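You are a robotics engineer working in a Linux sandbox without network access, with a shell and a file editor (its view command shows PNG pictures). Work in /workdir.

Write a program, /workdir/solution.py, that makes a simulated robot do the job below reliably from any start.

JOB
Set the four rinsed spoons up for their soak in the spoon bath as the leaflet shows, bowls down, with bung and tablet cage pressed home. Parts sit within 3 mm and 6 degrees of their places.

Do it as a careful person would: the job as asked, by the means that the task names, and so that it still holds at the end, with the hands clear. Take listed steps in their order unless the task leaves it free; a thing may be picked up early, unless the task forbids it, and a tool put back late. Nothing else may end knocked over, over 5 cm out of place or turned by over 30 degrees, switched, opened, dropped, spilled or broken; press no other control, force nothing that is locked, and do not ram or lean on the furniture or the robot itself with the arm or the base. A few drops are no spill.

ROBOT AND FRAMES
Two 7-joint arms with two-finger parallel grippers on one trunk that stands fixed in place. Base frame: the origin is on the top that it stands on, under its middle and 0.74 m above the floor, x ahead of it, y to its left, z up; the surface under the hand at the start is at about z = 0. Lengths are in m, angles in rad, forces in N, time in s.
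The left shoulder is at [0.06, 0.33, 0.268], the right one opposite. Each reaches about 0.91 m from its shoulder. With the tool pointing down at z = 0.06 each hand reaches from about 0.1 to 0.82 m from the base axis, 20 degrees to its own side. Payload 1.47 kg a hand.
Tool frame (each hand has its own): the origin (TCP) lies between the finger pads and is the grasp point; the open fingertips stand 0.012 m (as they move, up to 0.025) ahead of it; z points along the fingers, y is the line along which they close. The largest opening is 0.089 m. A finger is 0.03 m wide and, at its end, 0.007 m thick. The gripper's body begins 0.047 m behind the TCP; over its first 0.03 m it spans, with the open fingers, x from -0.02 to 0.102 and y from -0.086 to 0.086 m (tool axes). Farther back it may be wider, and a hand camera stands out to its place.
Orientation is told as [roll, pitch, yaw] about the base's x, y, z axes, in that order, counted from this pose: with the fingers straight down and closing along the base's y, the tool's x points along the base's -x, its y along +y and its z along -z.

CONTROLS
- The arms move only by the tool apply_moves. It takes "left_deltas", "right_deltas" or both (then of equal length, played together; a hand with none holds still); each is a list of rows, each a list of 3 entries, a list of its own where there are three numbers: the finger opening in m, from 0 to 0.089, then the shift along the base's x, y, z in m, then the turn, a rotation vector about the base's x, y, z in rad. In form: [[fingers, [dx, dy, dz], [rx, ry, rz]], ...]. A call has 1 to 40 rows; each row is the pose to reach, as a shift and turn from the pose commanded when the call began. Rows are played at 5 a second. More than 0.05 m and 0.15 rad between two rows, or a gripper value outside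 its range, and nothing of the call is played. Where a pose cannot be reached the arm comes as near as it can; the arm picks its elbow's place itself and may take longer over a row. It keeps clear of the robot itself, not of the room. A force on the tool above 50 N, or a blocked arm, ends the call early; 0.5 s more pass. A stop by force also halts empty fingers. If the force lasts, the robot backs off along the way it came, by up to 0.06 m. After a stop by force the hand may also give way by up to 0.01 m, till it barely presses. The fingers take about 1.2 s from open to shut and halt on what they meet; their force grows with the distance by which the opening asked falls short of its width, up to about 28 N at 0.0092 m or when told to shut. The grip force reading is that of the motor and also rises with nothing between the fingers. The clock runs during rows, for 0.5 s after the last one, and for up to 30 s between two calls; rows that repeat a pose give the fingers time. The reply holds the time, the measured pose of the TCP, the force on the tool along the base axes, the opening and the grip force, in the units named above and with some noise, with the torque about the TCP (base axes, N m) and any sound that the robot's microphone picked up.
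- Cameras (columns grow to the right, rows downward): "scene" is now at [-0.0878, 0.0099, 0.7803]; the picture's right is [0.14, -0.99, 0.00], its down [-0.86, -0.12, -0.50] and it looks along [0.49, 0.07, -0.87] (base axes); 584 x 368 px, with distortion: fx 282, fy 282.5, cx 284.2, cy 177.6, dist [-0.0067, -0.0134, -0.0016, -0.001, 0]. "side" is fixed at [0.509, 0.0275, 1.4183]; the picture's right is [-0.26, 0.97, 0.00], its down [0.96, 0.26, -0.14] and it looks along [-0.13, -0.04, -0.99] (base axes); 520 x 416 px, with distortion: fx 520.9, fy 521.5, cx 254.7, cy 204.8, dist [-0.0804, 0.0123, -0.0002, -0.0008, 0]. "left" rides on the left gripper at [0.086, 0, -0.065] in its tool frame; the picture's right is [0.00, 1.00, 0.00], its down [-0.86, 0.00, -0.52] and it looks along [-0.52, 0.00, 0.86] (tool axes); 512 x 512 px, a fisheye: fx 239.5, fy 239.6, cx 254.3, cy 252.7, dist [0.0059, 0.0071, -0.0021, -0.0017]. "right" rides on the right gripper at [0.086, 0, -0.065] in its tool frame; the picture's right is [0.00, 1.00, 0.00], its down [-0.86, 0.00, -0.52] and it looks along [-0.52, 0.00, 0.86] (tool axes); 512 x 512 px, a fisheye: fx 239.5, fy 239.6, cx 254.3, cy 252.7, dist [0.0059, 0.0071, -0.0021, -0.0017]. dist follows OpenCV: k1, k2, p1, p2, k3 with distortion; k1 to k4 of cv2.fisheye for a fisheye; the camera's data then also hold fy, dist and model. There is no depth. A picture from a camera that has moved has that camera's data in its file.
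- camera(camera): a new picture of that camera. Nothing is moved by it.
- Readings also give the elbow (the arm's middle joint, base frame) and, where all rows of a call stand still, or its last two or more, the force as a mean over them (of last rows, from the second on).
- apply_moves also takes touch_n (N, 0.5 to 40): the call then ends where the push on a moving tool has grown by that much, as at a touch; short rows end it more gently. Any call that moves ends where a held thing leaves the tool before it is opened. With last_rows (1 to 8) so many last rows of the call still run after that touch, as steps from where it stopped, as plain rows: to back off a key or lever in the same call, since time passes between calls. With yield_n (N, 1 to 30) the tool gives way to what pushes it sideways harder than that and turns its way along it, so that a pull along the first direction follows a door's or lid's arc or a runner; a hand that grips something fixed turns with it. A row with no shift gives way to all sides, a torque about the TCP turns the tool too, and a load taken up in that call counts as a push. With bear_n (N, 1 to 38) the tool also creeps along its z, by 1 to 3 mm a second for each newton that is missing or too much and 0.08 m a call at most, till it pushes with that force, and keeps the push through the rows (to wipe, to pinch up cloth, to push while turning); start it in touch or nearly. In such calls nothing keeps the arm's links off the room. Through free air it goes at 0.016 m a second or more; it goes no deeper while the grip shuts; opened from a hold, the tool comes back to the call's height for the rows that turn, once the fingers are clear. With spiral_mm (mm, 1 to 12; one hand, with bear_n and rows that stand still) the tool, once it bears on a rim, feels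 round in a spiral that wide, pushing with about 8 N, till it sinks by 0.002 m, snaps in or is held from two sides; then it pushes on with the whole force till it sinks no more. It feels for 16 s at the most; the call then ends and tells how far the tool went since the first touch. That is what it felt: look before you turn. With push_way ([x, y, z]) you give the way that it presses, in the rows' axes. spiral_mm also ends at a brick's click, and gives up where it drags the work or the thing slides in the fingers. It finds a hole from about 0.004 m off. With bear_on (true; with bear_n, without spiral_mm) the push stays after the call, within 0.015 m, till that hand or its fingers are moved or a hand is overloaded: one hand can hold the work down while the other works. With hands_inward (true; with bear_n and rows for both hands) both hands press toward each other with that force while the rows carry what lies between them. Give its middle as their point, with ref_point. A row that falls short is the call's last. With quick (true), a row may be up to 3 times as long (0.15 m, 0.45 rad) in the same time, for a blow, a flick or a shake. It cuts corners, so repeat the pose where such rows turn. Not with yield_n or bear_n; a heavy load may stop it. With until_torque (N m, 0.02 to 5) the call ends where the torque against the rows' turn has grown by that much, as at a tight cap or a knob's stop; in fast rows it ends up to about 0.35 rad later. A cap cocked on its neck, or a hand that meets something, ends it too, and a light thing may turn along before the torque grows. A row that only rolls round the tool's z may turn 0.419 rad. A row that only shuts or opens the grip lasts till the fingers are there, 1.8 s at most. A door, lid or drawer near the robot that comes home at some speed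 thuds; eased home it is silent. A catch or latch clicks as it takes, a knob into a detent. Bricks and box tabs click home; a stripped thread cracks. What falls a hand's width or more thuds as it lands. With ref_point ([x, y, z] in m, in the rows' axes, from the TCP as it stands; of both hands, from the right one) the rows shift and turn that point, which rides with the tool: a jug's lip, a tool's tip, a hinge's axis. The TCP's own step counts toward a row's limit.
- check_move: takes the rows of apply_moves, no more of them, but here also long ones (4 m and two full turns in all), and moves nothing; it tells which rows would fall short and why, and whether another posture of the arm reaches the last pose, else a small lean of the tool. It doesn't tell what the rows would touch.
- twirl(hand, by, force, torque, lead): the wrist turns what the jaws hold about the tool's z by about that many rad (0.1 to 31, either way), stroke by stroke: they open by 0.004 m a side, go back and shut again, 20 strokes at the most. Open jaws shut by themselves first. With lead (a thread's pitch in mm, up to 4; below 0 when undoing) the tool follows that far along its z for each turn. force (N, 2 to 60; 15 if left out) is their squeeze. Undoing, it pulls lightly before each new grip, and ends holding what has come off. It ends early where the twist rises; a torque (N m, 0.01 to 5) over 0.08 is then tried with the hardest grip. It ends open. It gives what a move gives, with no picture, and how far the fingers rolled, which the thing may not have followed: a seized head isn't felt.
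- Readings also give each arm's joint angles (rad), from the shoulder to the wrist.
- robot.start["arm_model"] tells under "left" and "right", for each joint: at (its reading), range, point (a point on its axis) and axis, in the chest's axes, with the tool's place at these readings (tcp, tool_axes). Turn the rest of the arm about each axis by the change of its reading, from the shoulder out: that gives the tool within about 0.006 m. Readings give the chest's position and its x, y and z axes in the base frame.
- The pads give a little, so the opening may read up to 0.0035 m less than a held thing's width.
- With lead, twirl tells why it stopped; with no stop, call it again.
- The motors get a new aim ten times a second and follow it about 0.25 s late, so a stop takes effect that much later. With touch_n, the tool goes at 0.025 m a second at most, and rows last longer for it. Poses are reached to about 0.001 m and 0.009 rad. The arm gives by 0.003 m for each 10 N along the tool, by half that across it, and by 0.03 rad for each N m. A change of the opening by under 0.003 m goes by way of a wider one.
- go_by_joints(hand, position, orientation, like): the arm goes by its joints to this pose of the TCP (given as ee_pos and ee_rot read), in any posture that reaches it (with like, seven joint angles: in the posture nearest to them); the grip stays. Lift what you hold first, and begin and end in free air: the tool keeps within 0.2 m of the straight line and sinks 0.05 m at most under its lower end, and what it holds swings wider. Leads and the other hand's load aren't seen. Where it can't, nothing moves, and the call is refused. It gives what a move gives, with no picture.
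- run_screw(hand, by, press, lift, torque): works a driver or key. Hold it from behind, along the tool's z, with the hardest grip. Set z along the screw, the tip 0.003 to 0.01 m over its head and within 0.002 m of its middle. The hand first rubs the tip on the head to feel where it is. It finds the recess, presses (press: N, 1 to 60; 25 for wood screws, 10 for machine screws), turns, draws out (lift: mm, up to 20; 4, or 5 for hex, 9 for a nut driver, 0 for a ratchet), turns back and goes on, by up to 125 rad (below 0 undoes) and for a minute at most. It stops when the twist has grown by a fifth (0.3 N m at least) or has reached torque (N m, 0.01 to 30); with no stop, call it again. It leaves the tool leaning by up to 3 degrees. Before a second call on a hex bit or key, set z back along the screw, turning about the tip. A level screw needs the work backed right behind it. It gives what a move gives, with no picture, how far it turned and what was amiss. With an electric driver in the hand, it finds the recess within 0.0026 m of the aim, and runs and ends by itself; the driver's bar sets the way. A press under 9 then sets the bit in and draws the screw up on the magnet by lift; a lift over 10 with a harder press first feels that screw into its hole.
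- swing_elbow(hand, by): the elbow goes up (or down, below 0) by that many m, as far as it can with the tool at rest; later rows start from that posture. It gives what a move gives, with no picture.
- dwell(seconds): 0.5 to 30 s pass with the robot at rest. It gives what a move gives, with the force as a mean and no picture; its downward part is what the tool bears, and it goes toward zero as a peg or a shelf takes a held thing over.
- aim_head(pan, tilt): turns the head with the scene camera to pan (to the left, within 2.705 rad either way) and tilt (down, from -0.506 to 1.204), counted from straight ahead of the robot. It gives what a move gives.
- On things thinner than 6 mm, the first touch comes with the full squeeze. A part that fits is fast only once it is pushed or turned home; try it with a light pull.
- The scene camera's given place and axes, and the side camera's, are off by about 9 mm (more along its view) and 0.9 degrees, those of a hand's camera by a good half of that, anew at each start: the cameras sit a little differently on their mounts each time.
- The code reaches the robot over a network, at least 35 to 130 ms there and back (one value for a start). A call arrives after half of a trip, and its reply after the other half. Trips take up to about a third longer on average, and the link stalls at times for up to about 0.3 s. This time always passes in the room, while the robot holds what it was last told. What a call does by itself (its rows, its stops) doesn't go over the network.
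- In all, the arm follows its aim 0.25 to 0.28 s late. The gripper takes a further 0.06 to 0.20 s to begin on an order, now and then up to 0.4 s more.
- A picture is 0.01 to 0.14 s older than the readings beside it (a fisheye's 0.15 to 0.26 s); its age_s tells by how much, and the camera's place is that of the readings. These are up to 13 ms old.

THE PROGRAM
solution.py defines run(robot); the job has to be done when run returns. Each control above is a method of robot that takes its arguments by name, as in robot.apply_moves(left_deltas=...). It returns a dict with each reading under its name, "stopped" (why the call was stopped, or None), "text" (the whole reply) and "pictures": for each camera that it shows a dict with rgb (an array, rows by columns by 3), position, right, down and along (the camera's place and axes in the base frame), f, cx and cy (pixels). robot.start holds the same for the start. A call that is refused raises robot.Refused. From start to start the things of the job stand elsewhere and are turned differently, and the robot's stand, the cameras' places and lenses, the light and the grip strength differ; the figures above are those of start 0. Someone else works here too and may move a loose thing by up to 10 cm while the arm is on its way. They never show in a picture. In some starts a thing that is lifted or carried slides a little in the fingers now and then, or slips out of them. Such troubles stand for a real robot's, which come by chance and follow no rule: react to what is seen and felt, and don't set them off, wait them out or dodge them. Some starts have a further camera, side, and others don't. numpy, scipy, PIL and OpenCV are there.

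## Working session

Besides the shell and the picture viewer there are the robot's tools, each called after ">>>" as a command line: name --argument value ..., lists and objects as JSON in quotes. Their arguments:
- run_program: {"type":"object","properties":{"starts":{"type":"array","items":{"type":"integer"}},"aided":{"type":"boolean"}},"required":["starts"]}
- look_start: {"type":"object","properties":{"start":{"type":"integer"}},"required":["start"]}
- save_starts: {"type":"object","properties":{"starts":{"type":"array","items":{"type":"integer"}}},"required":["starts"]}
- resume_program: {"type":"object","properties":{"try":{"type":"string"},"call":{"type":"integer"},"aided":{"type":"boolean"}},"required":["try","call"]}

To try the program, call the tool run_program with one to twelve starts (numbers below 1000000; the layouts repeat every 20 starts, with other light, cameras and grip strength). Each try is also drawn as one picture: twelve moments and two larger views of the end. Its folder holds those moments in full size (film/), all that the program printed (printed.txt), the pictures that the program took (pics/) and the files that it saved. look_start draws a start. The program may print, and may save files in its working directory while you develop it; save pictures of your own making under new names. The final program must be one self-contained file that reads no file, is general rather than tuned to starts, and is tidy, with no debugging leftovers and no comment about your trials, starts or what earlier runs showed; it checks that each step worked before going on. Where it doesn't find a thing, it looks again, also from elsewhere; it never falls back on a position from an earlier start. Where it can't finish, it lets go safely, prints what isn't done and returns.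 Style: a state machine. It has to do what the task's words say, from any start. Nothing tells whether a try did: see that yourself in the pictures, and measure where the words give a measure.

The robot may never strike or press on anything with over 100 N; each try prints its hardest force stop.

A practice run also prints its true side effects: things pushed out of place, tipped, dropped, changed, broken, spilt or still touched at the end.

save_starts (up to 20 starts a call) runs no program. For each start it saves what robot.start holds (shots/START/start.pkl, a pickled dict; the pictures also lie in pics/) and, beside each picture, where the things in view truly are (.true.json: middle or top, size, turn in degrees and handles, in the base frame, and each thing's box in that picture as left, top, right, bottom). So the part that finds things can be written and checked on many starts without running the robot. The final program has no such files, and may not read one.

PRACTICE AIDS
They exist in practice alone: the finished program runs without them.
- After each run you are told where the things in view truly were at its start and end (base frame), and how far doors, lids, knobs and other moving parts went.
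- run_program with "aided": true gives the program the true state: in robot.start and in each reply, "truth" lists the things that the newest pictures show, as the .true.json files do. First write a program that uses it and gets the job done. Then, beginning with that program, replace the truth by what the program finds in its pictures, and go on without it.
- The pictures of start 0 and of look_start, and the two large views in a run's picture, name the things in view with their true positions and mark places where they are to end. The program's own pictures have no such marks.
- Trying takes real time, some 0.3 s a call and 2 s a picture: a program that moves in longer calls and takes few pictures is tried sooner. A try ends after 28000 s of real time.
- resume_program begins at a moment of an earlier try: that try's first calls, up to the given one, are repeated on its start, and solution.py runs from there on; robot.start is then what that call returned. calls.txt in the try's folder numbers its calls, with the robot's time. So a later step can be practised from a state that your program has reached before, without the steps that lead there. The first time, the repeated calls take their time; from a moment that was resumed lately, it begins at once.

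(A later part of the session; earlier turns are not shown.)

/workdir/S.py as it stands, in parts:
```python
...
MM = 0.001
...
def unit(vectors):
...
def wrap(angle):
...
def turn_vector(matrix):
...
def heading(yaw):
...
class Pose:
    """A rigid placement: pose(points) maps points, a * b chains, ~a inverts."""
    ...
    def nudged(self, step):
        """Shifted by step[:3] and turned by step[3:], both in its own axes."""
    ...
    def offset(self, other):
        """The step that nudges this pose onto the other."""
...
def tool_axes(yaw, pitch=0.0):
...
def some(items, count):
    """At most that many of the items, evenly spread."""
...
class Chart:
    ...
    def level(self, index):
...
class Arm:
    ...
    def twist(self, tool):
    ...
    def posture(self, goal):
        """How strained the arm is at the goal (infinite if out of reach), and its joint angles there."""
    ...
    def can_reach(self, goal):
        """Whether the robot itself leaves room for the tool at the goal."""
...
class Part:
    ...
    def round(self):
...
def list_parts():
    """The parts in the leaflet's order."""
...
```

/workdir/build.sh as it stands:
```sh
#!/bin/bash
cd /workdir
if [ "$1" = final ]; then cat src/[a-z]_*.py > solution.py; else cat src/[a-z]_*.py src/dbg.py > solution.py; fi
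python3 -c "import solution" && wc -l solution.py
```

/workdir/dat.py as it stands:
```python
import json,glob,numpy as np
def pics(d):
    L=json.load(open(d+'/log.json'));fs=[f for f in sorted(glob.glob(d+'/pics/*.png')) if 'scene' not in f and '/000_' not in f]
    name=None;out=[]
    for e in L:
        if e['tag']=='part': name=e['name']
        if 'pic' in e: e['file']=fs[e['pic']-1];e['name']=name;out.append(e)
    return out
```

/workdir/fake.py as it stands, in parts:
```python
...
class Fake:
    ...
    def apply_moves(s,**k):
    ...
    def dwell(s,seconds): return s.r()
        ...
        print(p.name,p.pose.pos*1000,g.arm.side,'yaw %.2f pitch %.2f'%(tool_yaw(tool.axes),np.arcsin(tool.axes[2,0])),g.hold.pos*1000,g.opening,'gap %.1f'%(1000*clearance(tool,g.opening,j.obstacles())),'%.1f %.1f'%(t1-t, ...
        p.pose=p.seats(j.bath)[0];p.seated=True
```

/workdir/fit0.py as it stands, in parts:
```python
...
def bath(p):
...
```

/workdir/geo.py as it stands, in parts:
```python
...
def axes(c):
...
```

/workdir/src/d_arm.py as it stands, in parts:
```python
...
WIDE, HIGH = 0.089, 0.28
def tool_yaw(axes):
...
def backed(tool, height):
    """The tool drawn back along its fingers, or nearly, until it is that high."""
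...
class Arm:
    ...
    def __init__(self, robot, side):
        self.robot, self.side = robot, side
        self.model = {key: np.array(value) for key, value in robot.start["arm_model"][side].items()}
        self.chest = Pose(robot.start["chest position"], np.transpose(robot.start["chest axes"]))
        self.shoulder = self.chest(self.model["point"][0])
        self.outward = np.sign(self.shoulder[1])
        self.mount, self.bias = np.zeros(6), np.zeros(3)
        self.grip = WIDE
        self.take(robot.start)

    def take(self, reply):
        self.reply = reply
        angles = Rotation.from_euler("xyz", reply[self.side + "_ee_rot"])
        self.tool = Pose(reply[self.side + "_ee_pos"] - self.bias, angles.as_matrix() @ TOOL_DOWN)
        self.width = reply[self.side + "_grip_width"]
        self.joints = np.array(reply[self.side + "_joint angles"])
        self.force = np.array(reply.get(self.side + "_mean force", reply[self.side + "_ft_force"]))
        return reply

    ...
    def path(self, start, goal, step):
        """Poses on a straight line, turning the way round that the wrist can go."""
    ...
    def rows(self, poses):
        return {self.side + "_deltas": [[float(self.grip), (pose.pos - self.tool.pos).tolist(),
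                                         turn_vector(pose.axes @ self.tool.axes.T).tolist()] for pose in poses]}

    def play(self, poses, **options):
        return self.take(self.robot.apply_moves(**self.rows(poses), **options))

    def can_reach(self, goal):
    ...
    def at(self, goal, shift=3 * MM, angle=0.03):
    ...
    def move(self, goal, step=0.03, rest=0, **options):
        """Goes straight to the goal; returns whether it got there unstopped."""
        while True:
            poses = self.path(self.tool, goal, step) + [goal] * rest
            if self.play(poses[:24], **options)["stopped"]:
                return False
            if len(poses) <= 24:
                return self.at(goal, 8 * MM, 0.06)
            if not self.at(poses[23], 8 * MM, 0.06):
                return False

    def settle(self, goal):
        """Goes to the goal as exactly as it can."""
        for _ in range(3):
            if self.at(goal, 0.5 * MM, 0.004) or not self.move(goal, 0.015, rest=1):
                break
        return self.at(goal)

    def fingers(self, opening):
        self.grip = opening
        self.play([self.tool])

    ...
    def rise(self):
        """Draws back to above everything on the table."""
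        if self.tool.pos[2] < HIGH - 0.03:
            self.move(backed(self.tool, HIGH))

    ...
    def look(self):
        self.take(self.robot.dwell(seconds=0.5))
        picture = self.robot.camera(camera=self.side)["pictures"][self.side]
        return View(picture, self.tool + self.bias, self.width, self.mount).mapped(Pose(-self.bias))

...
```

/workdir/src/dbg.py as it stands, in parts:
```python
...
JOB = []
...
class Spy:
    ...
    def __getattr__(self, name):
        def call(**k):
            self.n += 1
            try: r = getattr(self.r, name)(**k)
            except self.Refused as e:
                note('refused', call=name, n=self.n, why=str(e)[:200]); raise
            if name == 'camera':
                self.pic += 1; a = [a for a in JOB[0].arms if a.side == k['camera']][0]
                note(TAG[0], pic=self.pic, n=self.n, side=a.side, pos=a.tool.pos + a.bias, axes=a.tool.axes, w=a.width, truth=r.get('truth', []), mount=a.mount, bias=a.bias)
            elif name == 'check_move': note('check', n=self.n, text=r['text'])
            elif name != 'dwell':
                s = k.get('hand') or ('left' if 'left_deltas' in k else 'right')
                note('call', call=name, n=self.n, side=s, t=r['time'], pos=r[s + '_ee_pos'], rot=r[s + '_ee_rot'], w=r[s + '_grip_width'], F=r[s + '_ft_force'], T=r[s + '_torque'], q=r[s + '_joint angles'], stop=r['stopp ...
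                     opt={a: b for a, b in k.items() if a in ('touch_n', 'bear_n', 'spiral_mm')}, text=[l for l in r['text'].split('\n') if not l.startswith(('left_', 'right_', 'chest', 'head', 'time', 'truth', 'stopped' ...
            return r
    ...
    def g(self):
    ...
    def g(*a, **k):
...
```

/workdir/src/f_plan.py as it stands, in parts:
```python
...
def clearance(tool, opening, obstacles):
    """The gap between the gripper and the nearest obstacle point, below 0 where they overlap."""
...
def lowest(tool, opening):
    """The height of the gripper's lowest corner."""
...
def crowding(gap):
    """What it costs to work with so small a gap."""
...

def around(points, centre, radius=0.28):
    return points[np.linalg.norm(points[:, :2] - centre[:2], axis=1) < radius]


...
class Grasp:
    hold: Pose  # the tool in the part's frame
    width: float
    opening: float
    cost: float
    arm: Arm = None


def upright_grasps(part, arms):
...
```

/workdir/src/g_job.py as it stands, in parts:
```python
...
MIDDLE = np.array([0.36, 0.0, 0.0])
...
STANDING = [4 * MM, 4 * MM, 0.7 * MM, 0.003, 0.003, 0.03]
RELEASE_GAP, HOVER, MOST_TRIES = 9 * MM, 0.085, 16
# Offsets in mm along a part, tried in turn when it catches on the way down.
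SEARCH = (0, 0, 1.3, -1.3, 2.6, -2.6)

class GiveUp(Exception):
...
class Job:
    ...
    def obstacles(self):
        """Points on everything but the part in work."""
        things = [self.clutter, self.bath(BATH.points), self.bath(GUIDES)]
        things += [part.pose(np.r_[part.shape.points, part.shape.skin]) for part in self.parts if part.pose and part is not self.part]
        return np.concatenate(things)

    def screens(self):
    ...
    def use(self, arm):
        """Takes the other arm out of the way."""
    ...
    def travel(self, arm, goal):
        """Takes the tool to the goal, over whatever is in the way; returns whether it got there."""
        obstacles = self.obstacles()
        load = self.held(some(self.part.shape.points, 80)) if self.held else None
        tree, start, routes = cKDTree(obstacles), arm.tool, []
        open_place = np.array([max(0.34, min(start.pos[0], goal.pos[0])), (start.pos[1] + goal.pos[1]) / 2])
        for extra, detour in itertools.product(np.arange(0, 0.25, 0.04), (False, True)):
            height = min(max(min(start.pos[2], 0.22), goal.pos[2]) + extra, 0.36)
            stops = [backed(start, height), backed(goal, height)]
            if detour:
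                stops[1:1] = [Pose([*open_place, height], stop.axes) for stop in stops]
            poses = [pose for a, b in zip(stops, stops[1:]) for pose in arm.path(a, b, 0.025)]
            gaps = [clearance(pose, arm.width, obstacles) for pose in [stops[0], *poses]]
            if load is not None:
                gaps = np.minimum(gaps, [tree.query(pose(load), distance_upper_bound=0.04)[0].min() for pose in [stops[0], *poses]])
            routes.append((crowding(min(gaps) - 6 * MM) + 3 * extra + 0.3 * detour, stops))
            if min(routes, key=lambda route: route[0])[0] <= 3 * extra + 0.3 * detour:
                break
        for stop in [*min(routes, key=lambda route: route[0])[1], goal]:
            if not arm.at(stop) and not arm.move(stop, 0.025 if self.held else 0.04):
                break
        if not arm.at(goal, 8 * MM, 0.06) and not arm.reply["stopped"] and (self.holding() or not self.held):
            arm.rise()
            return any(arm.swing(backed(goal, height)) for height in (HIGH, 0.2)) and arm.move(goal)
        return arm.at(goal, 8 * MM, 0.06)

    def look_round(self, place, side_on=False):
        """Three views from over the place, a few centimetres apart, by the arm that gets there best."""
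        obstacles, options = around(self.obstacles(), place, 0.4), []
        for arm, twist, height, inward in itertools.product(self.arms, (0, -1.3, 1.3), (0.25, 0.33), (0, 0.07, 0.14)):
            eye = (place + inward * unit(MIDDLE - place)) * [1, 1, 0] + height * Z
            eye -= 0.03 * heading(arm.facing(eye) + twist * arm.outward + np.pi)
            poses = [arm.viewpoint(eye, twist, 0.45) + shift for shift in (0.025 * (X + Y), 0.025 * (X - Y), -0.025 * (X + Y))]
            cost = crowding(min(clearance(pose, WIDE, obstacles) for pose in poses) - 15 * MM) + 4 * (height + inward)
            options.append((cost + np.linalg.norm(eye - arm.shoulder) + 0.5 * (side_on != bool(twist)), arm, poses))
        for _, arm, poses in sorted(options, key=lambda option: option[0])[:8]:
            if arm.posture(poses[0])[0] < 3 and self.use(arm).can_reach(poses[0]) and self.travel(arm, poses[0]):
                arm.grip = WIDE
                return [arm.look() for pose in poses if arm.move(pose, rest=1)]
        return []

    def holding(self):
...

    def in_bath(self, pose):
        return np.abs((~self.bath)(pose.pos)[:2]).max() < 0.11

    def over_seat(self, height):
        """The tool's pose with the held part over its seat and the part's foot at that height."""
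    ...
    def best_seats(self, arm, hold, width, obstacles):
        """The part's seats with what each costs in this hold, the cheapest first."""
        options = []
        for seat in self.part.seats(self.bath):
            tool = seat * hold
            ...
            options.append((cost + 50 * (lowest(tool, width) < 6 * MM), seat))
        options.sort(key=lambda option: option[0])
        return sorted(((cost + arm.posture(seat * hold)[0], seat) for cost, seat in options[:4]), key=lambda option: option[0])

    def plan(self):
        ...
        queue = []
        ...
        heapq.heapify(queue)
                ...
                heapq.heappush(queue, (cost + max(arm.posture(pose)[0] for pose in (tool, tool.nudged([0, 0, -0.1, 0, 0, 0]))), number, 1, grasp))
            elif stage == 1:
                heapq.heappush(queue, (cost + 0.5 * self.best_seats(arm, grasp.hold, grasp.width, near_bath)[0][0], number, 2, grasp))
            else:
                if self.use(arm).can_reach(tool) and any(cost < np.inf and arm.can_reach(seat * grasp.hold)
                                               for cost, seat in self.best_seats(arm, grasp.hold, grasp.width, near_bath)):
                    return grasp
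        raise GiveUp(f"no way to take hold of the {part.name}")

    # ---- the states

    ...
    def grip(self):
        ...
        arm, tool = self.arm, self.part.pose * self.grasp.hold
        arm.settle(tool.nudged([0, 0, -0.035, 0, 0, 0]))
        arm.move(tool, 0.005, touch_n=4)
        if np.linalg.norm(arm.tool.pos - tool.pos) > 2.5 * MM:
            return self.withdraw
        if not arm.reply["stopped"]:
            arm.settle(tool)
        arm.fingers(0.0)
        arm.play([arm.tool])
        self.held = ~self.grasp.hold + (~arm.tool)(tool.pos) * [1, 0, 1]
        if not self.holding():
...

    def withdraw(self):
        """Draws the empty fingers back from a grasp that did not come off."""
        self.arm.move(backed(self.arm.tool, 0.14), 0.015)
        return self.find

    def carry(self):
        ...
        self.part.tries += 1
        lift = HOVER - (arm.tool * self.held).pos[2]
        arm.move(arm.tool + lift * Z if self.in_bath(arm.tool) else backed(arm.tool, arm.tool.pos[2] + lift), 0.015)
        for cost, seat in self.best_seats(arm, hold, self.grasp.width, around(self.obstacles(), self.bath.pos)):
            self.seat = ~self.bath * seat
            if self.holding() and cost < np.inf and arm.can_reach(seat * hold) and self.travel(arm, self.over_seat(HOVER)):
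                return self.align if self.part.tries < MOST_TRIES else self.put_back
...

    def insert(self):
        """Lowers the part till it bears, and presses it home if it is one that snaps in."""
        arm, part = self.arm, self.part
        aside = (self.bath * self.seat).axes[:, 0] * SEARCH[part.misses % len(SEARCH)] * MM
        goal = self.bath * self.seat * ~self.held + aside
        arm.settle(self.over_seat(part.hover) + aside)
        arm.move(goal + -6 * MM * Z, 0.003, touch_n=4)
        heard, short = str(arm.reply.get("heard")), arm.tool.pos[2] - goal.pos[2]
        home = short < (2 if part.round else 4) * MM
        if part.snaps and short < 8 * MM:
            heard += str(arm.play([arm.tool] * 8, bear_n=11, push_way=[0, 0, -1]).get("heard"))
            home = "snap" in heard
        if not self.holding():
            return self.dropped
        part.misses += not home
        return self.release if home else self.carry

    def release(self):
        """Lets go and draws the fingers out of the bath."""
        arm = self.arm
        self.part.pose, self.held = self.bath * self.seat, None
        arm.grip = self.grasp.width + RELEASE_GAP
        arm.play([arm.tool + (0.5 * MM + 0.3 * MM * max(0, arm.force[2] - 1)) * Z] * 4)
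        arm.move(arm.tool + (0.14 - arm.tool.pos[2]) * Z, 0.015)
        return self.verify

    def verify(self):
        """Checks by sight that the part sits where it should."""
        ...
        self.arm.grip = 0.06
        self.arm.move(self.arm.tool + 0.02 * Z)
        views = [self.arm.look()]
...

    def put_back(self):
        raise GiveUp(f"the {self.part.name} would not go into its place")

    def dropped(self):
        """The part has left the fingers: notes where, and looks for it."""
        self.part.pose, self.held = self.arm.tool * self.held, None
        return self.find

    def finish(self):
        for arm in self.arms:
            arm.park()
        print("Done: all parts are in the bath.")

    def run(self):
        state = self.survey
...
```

```bash
cd /workdir; python3 - <<'E'
p='src/d_arm.py';s=open(p).read()
s=s.replace('''        self.take(robot.start)

    def take(self, reply):
        self.reply = reply''','''        self.take(robot.start)

    def take(self, reply, aim=None):
        """Notes the readings, and the commanded pose, round which the tool wanders by a millimetre."""
        self.reply = reply''')
s=s.replace('''        self.width = reply[''','''        self.aim = aim or self.tool
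        self.width = reply[''')
s=s.replace('''(pose.pos - self.tool.pos).tolist(),
                                         turn_vector(pose.axes @ self.tool.axes.T)''','''(pose.pos - self.aim.pos).tolist(),
                                         turn_vector(pose.axes @ self.aim.axes.T)''')
s=s.replace('''        return self.take(self.robot.apply_moves(**self.rows(poses), **options))
''','''        start, goal = self.aim, poses[-1]
        reply = self.take(self.robot.apply_moves(**self.rows(poses), **options))
        way = goal.pos - start.pos
        if "row's line" in str(reply["stopped"]):
            goal = Pose(start.pos + unit(way) * (unit(way) @ (self.tool.pos - start.pos)), self.tool.axes)
        elif reply["stopped"] or not self.at(goal, 4 * MM):
            return reply
        self.aim = goal.nudged(0.2 * (np.linalg.norm(way) > 5 * MM) * goal.offset(self.tool))
        return reply
''')
s=s.replace("poses = self.path(self.tool, goal, step)","poses = self.path(self.aim, goal, step)")
s=s[:s.index("    def settle(")]+s[s.index("    def fingers("):]
s=s.replace("self.play([self.tool])","self.play([self.aim])")
s=s.replace("self.take(self.robot.dwell(seconds=0.5))","self.take(self.robot.dwell(seconds=0.5), self.aim)")
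s=s.replace("self.move(backed(self.tool, HIGH))","self.move(backed(self.aim, HIGH))")
open(p,'w').write(s)

p='src/g_job.py';s=open(p).read()
s=s.replace('''        arm.settle(tool.nudged([0, 0, -0.035, 0, 0, 0]))
        arm.move(tool, 0.005, touch_n=4)
        if np.linalg.norm(arm.tool.pos - tool.pos) > 2.5 * MM:
            return self.withdraw
        if not arm.reply["stopped"]:
            arm.settle(tool)
        arm.fingers(0.0)
        arm.play([arm.tool])
''','''        arm.move(tool.nudged([0, 0, -0.045, 0, 0, 0]))
        arm.move(tool, 0.004, touch_n=4)
        if not arm.at(tool):
            return self.withdraw
        arm.fingers(0.0)
        arm.play([arm.aim])
''')
s=s.replace("self.arm.move(backed(self.arm.tool, 0.14), 0.015)","self.arm.move(backed(self.arm.aim, 0.14), 0.015)")
s=s.replace("arm.move(arm.tool + lift * Z if self.in_bath(arm.tool) else backed(arm.tool, arm.tool.pos[2] + lift), 0.015)","arm.move(arm.aim + lift * Z if self.in_bath(arm.aim) else backed(arm.aim, arm.aim.pos[2] + lift), 0.015)")
old=s[s.index("    def insert(self):"):s.index("    def release(self):")]
s=s.replace(old,'''    def insert(self):
        """Lowers the part into its seat, and presses it home if it is one that snaps in."""
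        arm, part = self.arm, self.part
        aside = heading(tool_yaw(arm.aim.axes)) * SEARCH[part.misses % len(SEARCH)] * MM
        goal, heard = self.bath * self.seat * ~self.held + aside, ""
        arm.move(self.over_seat(part.hover) + aside, rest=1)
        for _ in range(5):
            before = arm.tool.pos[2]
            arm.move(goal + 3 * MM * Z, 0.003, touch_n=4)
            heard += str(arm.reply.get("heard"))
            rubs = before - arm.tool.pos[2] > 1.5 * MM and part.hover - 9 * MM > (arm.tool * self.held).pos[2]
            if not (arm.reply["stopped"] and rubs and self.holding()):
                break
        if arm.at(goal, 9 * MM) and "snap" not in heard:
            arm.move(goal + -7 * MM * Z, 0.0012, touch_n=14 if part.snaps else 3)
            heard += str(arm.reply.get("heard"))
        if not self.holding():
            return self.dropped
        if "snap" in heard if part.snaps else arm.tool.pos[2] - goal.pos[2] < (2.5 if part.round else 4) * MM:
            return self.release
        part.misses += 1
        return self.carry if part.misses % len(SEARCH) else self.put_back

''')
s=s.replace("SEARCH = (0, 0, 1.3, -1.3, 2.6, -2.6)","SEARCH = (0, 0, 1.2, -1.2, 2.4, -2.4)")
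s=s.replace("arm.play([arm.tool + (0.5 * MM + 0.3 * MM * max(0, arm.force[2] - 1)) * Z] * 4)\n        arm.move(arm.tool + (0.14 - arm.tool.pos[2]) * Z, 0.015)","arm.play([arm.aim + 0.3 * MM * max(0, arm.force[2]) * Z] * 4)\n        arm.move(arm.aim + (0.14 - arm.aim.pos[2]) * Z, 0.015)")
s=s.replace("self.arm.move(self.arm.tool + 0.02 * Z)","self.arm.move(self.arm.aim + 0.02 * Z)")
s=s.replace("tree, start, routes = cKDTree(obstacles), arm.tool, []","tree, start, routes = cKDTree(obstacles), arm.aim, []")
open(p,'w').write(s)
p='src/dbg.py';s=open(p).read()
s=s.replace("T=r[s + '_torque'],","T=r[s + '_torque'], aim=[a for a in JOB[0].arms if a.side == s][0].aim, last=(k.get(s + '_deltas') or [None])[-1],")
open(p,'w').write(s)
E
./build.sh
```

```text
1277 solution.py
```

```bash
cd /workdir; python3 - <<'E'
p='src/g_job.py';s=open(p).read()
old=s[s.index("    def put_back(self):"):s.index("    def dropped(self):")]
s=s.replace(old,'''    def put_back(self):
        """Sets the held part down on the open table, as upright as the hold allows."""
        arm = self.arm
        self.lift()
        for tool in self.free_places():
            if self.holding() and arm.can_reach(tool) and self.travel(arm, tool + HOVER * Z):
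                arm.move(tool + 0.02 * Z, 0.008, touch_n=4) and arm.move(tool + -2 * MM * Z, 0.0015, touch_n=3)
                self.let_go(self.grasp.opening)
                return self.find
        if self.holding():
            raise GiveUp(f"no room to set the {self.part.name} down")
        return self.dropped

''')
s=s.replace('''        lift = HOVER - (arm.tool * self.held).pos[2]
        arm.move(arm.aim + lift * Z if self.in_bath(arm.aim) else backed(arm.aim, arm.aim.pos[2] + lift), 0.015)
''','''        self.lift()
''')
s=s.replace('''    def in_bath(self, pose):''','''    def lift(self):
        """Raises the held part clear of the bath's rim."""
        aim = self.arm.aim
        rise = max(0, HOVER - (aim * self.held)(self.part.shape.points)[:, 2].min())
        self.arm.move(aim + rise * Z if self.in_bath(aim) else backed(aim, aim.pos[2] + rise), 0.015)

    def let_go(self, opening):
        """Eases off, opens the fingers that far and draws them out."""
        arm = self.arm
        self.part.pose, self.held, arm.grip = arm.tool * self.held, None, opening
        arm.play([arm.aim + 0.3 * MM * max(0, arm.force[2]) * Z] * 4)
        arm.move(arm.aim + (0.14 - arm.aim.pos[2]) * Z if self.in_bath(arm.aim) else backed(arm.aim, 0.14), 0.015)

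    def free_places(self):
        """Poses of the tool at which the held part comes to rest on the open table, the best first."""
        arm, obstacles, options = self.arm, self.obstacles(), []
        pitch = resting_pitch(self.part, self.held)
        points, tree = self.held(self.part.shape.points), cKDTree(obstacles[:, :2])
        grid = np.array(list(itertools.product(np.arange(0.24, 0.63, 0.03), np.arange(-0.42, 0.43, 0.03), [0])))
        for yaw in np.arange(12) * np.pi / 6:
            tool = Pose(axes=tool_axes(yaw, pitch))
            tool += -min(tool(points)[:, 2].min(), lowest(tool, self.grasp.opening) - 2 * MM) * Z
            room = tree.query((grid[:, None] + tool(some(points, 30)))[..., :2], distance_upper_bound=0.08)[0].min(1)
            options += [(2 * crowding(gap / 4) + 2 * np.linalg.norm(place - MIDDLE) + 0.2 * abs(arm.twist(tool + place)), tool + place)
                        for place, gap in zip(grid, room) if gap > 0.015]
        options = [(cost + crowding(clearance(tool, self.grasp.opening, around(obstacles, tool.pos))) + arm.posture(tool)[0], tool)
                   for cost, tool in cheapest(options, 60)]
        return [tool for _, tool in cheapest(options, 6)]

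    def in_bath(self, pose):''')
old=s[s.index("    def release(self):"):s.index("    def verify(self):")]
s=s.replace(old,'''    def release(self):
        """Lets go of the seated part."""
        self.let_go(self.grasp.width + RELEASE_GAP)
        return self.verify

''')
s=s.replace('''        options.sort(key=lambda option: option[0])
        return sorted(((cost + arm.posture(seat * hold)[0], seat) for cost, seat in options[:4]), key=lambda option: option[0])''','''        return cheapest([(cost + arm.posture(seat * hold)[0], seat) for cost, seat in cheapest(options, 4)], 4)''')
s=s.replace("for _, arm, poses in sorted(options, key=lambda option: option[0])[:8]:","for _, arm, poses in cheapest(options, 8):")
s=s.replace('''            if min(routes, key=lambda route: route[0])[0] <= 3''','''            if cheapest(routes, 1)[0][0] <= 3''')
s=s.replace("[*min(routes, key=lambda route: route[0])[1], goal]","[*cheapest(routes, 1)[0][1], goal]")
s=s.replace('''                heapq.heappush(queue, (cost + 0.5 * self.best_seats(arm, grasp.hold, grasp.width, near_bath)[0][0], number, 2, grasp))
            else:
                if self.use(arm).can_reach(tool) and any(cost < np.inf and arm.can_reach(seat * grasp.hold)
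                                               for cost, seat in self.best_seats(arm, grasp.hold, grasp.width, near_bath)):
                    return grasp''','''                seats = self.best_seats(arm, grasp.hold, grasp.width, near_bath)
                heapq.heappush(queue, (cost + min([DETOUR] + [0.5 * strain for strain, _ in seats]), number, 2, grasp))
            elif self.use(arm).can_reach(tool):
                return grasp''')
s=s.replace("if self.holding() and cost < np.inf and arm.can_reach","if self.holding() and cost < 2 * DETOUR and arm.can_reach")
s=s.replace("RELEASE_GAP, HOVER, MOST_TRIES = 9 * MM, 0.085, 16","RELEASE_GAP, HOVER, MOST_TRIES = 9 * MM, 0.085, 24\nDETOUR = 4  # what it costs to set a part down on the way and grip it anew")
s=s.replace('''        self.arm.move(self.arm.aim + 0.02 * Z)
''','''        self.arm.move(self.arm.aim + 0.02 * Z)
''')
open(p,'w').write(s)
p='src/f_plan.py';s=open(p).read()
s=s.replace('''def around(points''','''def cheapest(options, count):
    """That many of the (cost, ...) tuples with a finite cost, the cheapest first."""
    return heapq.nsmallest(count, (option for option in options if option[0] < np.inf), key=lambda option: option[0])


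def around(points''')
s+='''

def resting_pitch(part, held):
    """The tool's pitch, within what the table allows, at which the held part is most nearly upright or level."""
    axis = held.axes[:, 2] if part.round else np.cross(held.axes[:, 0], Y) * np.sign(held.axes[0, 0]) * -1
    return np.clip(wrap(np.arctan2(axis[0], -axis[2]) - 0.3) + 0.3, -0.45, 1.05)
'''
open(p,'w').write(s)
E
python3 - <<'E'
from T import *
P=list_parts()
for part in (P[0],P[3]):
  for yaw in (0,np.pi):
    for p in (0,.3,-.3,1.4,-2):
        held=~Pose((0,0,0),tool_axes(yaw,p));print(round(resting_pitch(part,held),2),end=' ')
    print()
E
```

```text
0.0 0.3 -0.3 1.05 -0.45 
0.0 0.3 -0.3 1.05 -0.45 
0.0 0.3 -0.3 1.05 1.05 
0.0 0.3 -0.3 1.05 1.05 
```

```bash
cd /workdir; python3 - <<'E'
p='src/g_job.py';s=open(p).read()
old=s[s.index("            elif stage == 1:"):s.index('        raise GiveUp(f"no way to take hold')]
s=s.replace(old,'''            elif stage == 1:
                seats = self.best_seats(arm, grasp.hold, grasp.width, near_bath)
                grasp.seats = [seat for _, seat in seats]
                heapq.heappush(queue, (cost + (0.5 * seats[0][0] if seats else DETOUR), number, 2, grasp))
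            elif self.use(arm).can_reach(tool):
                if not grasp.seats or any(arm.can_reach(seat * grasp.hold) for seat in grasp.seats):
                    return grasp
                heapq.heappush(queue, (cost + DETOUR, number, 2, replace(grasp, seats=[])))
''')
s=s.replace('''        return cheapest([(cost + arm.posture(seat * hold)[0], seat) for cost, seat in cheapest(options, 4)], 4)''','''        options = [(cost + arm.posture(seat * hold)[0], seat) for cost, seat in cheapest(options, 4, 2 * DETOUR)]
        return cheapest(options, 4, 2 * DETOUR)''')
s=s.replace('''        for cost, seat in self.best_seats(arm, hold, self.grasp.width, around(self.obstacles(), self.bath.pos)):
            self.seat = ~self.bath * seat
            if self.holding() and cost < 2 * DETOUR and arm''','''        for _, seat in self.best_seats(arm, hold, self.grasp.width, around(self.obstacles(), self.bath.pos)):
            self.seat = ~self.bath * seat
            if self.holding() and arm''')
s=s.replace("cheapest(routes, 1)[0][0] <=","min(cost for cost, _ in routes) <=")
open(p,'w').write(s)
p='src/f_plan.py';s=open(p).read()
s=s.replace('''def cheapest(options, count):
    """That many of the (cost, ...) tuples with a finite cost, the cheapest first."""
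    return heapq.nsmallest(count, (option for option in options if option[0] < np.inf)''','''def cheapest(options, count, limit=np.inf):
    """That many of the (cost, ...) tuples that cost less than the limit, the cheapest first."""
    return heapq.nsmallest(count, (option for option in options if option[0] < limit)''')
s=s.replace("    arm: Arm = None\n","    arm: Arm = None\n    seats: list = None\n")
open(p,'w').write(s)
s=open('fake.py').read()
s=s.replace("        p.pose=p.seats(j.bath)[0];p.seated=True","""        print('    seats',[(round(c,1),round(1000*clearance(q*g.hold,g.width+RELEASE_GAP,j.obstacles()),1)) for c,q in j.best_seats(g.arm,g.hold,g.width,j.obstacles())])
        j.grasp=g;j.held=~g.hold;t=time.time();fp=j.free_places();print('    free',(fp[0]*j.held).pos*1000,round(time.time()-t,1));j.held=None
        p.pose=p.seats(j.bath)[0];p.seated=True""")
open('fake.py','w').write(s)
E
./build.sh; python3 fake.py data/012_start4 4
```

```text
1326 solution.py
survey 27.32966113090515 33158
bung [ 489.19 -209.56    0.  ] right yaw 1.06 pitch 0.00 [ 0.    0.   33.19] 0.0337 gap 11.0 0.2 0.0
    seats [(np.float64(0.1), np.float32(24.8)), (np.float64(0.1), np.float32(18.3)), (np.float64(0.2), np.float32(24.8)), (np.float64(0.7), np.float32(18.3))]
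    free [420.  -0.   0.] 0.5
tablet [320.3  394.64   0.  ] left yaw 1.29 pitch -0.20 [-1.38 -4.8  29.65] 0.040600000000000004 gap 5.9 0.2 0.0
    seats [(np.float64(0.7), np.float32(5.7)), (np.float64(0.8), np.float32(9.7)), (np.float64(0.9), np.float32(4.1)), (np.float64(1.0), np.float32(4.3))]
    free [625.  360.   -0.2] 0.8
tablet cage [383.44  90.67   0.  ] left yaw -2.99 pitch 0.00 [ 0.   0.  28.4] 0.0545 gap 25.4 3.5 0.0
    seats []
    free [420.   -0.   -0.3] 0.4
blue comb [283.52 179.81   4.  ] right yaw 0.00 pitch 0.00 [40.    0.   36.81] 0.0227 gap 14.1 0.2 0.0
    seats [(np.float64(0.4), np.float32(12.9)), (np.float64(1.6), np.float32(1.5))]
    free [420.  40.   0.] 0.6
white comb [283.97 224.75   4.  ] left yaw 3.14 pitch 0.00 [ 0.    0.   36.81] 0.0227 gap 12.8 0.3 0.0
    seats [(np.float64(0.4), np.float32(10.6)), (np.float64(0.5), np.float32(10.6))]
    free [420.  30.   0.] 0.6
white spoon [ 283.52 -207.83   23.  ] right yaw -3.14 pitch 0.00 [12.5   0.   24.63] 0.027100000000000003 gap 23.0 0.4 0.0
    seats []
    free [420.   107.5    2.38] 0.5
first brown spoon [ 283.81 -152.93   23.  ] right yaw -3.14 pitch 0.00 [12.5   0.   24.63] 0.027100000000000003 gap 11.7 0.0 0.0
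    seats [(np.float64(1.7), np.float32(1.4))]
    free [420.   -72.5    2.38] 0.4
second brown spoon [ 284.01 -317.97   23.  ] right yaw -3.14 pitch 0.00 [12.5   0.   24.63] 0.027100000000000003 gap 23.1 0.1 0.0
    seats [(np.float64(1.3), np.float32(2.3))]
    free [420.   -72.5    2.38] 0.5
red spoon [ 283.84 -263.03   23.  ] right yaw 3.14 pitch 0.00 [12.5   0.   24.63] 0.027100000000000003 gap 34.0 0.2 0.0
    seats [(np.float64(2.0), np.float32(0.7))]
    free [ 347.5  -240.      2.38] 0.5
weight bar [284.12 269.63   4.  ] left yaw -3.14 pitch 0.00 [ 0.    0.   38.99] 0.0261 gap 34.0 0.1 0.0
    seats [(np.float64(0.2), np.float32(16.0)), (np.float64(0.2), np.float32(16.0))]
    free [420.  -0.   0.] 0.3
```

```bash
cd /workdir; python3 - <<'E'
p='src/g_job.py';s=open(p).read()
s=s.replace('''        """Points on everything but the part in work."""''','''        """Points on everything but the part in work and what it is to cover."""''')
s=s.replace('''for part in self.parts if part.pose and part is not self.part]
        return np.concatenate(things)''','''for part in self.parts
                   if part.pose and part.seat[:2] != self.part.seat[:2]]
        return np.concatenate(things)''')
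s=s.replace("DETOUR = 4 ","DETOUR = 7 ")
s=s.replace('''            return self.withdraw
        arm.fingers(0.0)
''','''            return self.withdraw
        if arm.reply["stopped"]:
            arm.move(arm.aim + 1.2 * MM * Z)
        arm.fingers(0.0)
''')
s=s.replace("if part.pose and part.seat[:2] != self.part.seat[:2]]","if part.pose and part is not self.part and not (part.seated and part.seat == self.part.seat)]")
open(p,'w').write(s)
E
./build.sh; python3 fake.py data/012_start4 4 | grep -A1 -E "cage|white spoon"
```

```text
1329 solution.py
tablet cage [383.44  90.67   0.  ] left yaw 1.46 pitch 0.00 [ 0.   0.  28.4] 0.0545 gap 14.4 0.4 0.0
    seats [(np.float64(0.1), np.float32(22.8))]
--
white spoon [ 283.52 -207.83   23.  ] right yaw -3.14 pitch 0.00 [12.5   0.   24.63] 0.027100000000000003 gap 23.0 0.4 0.0
    seats []
```

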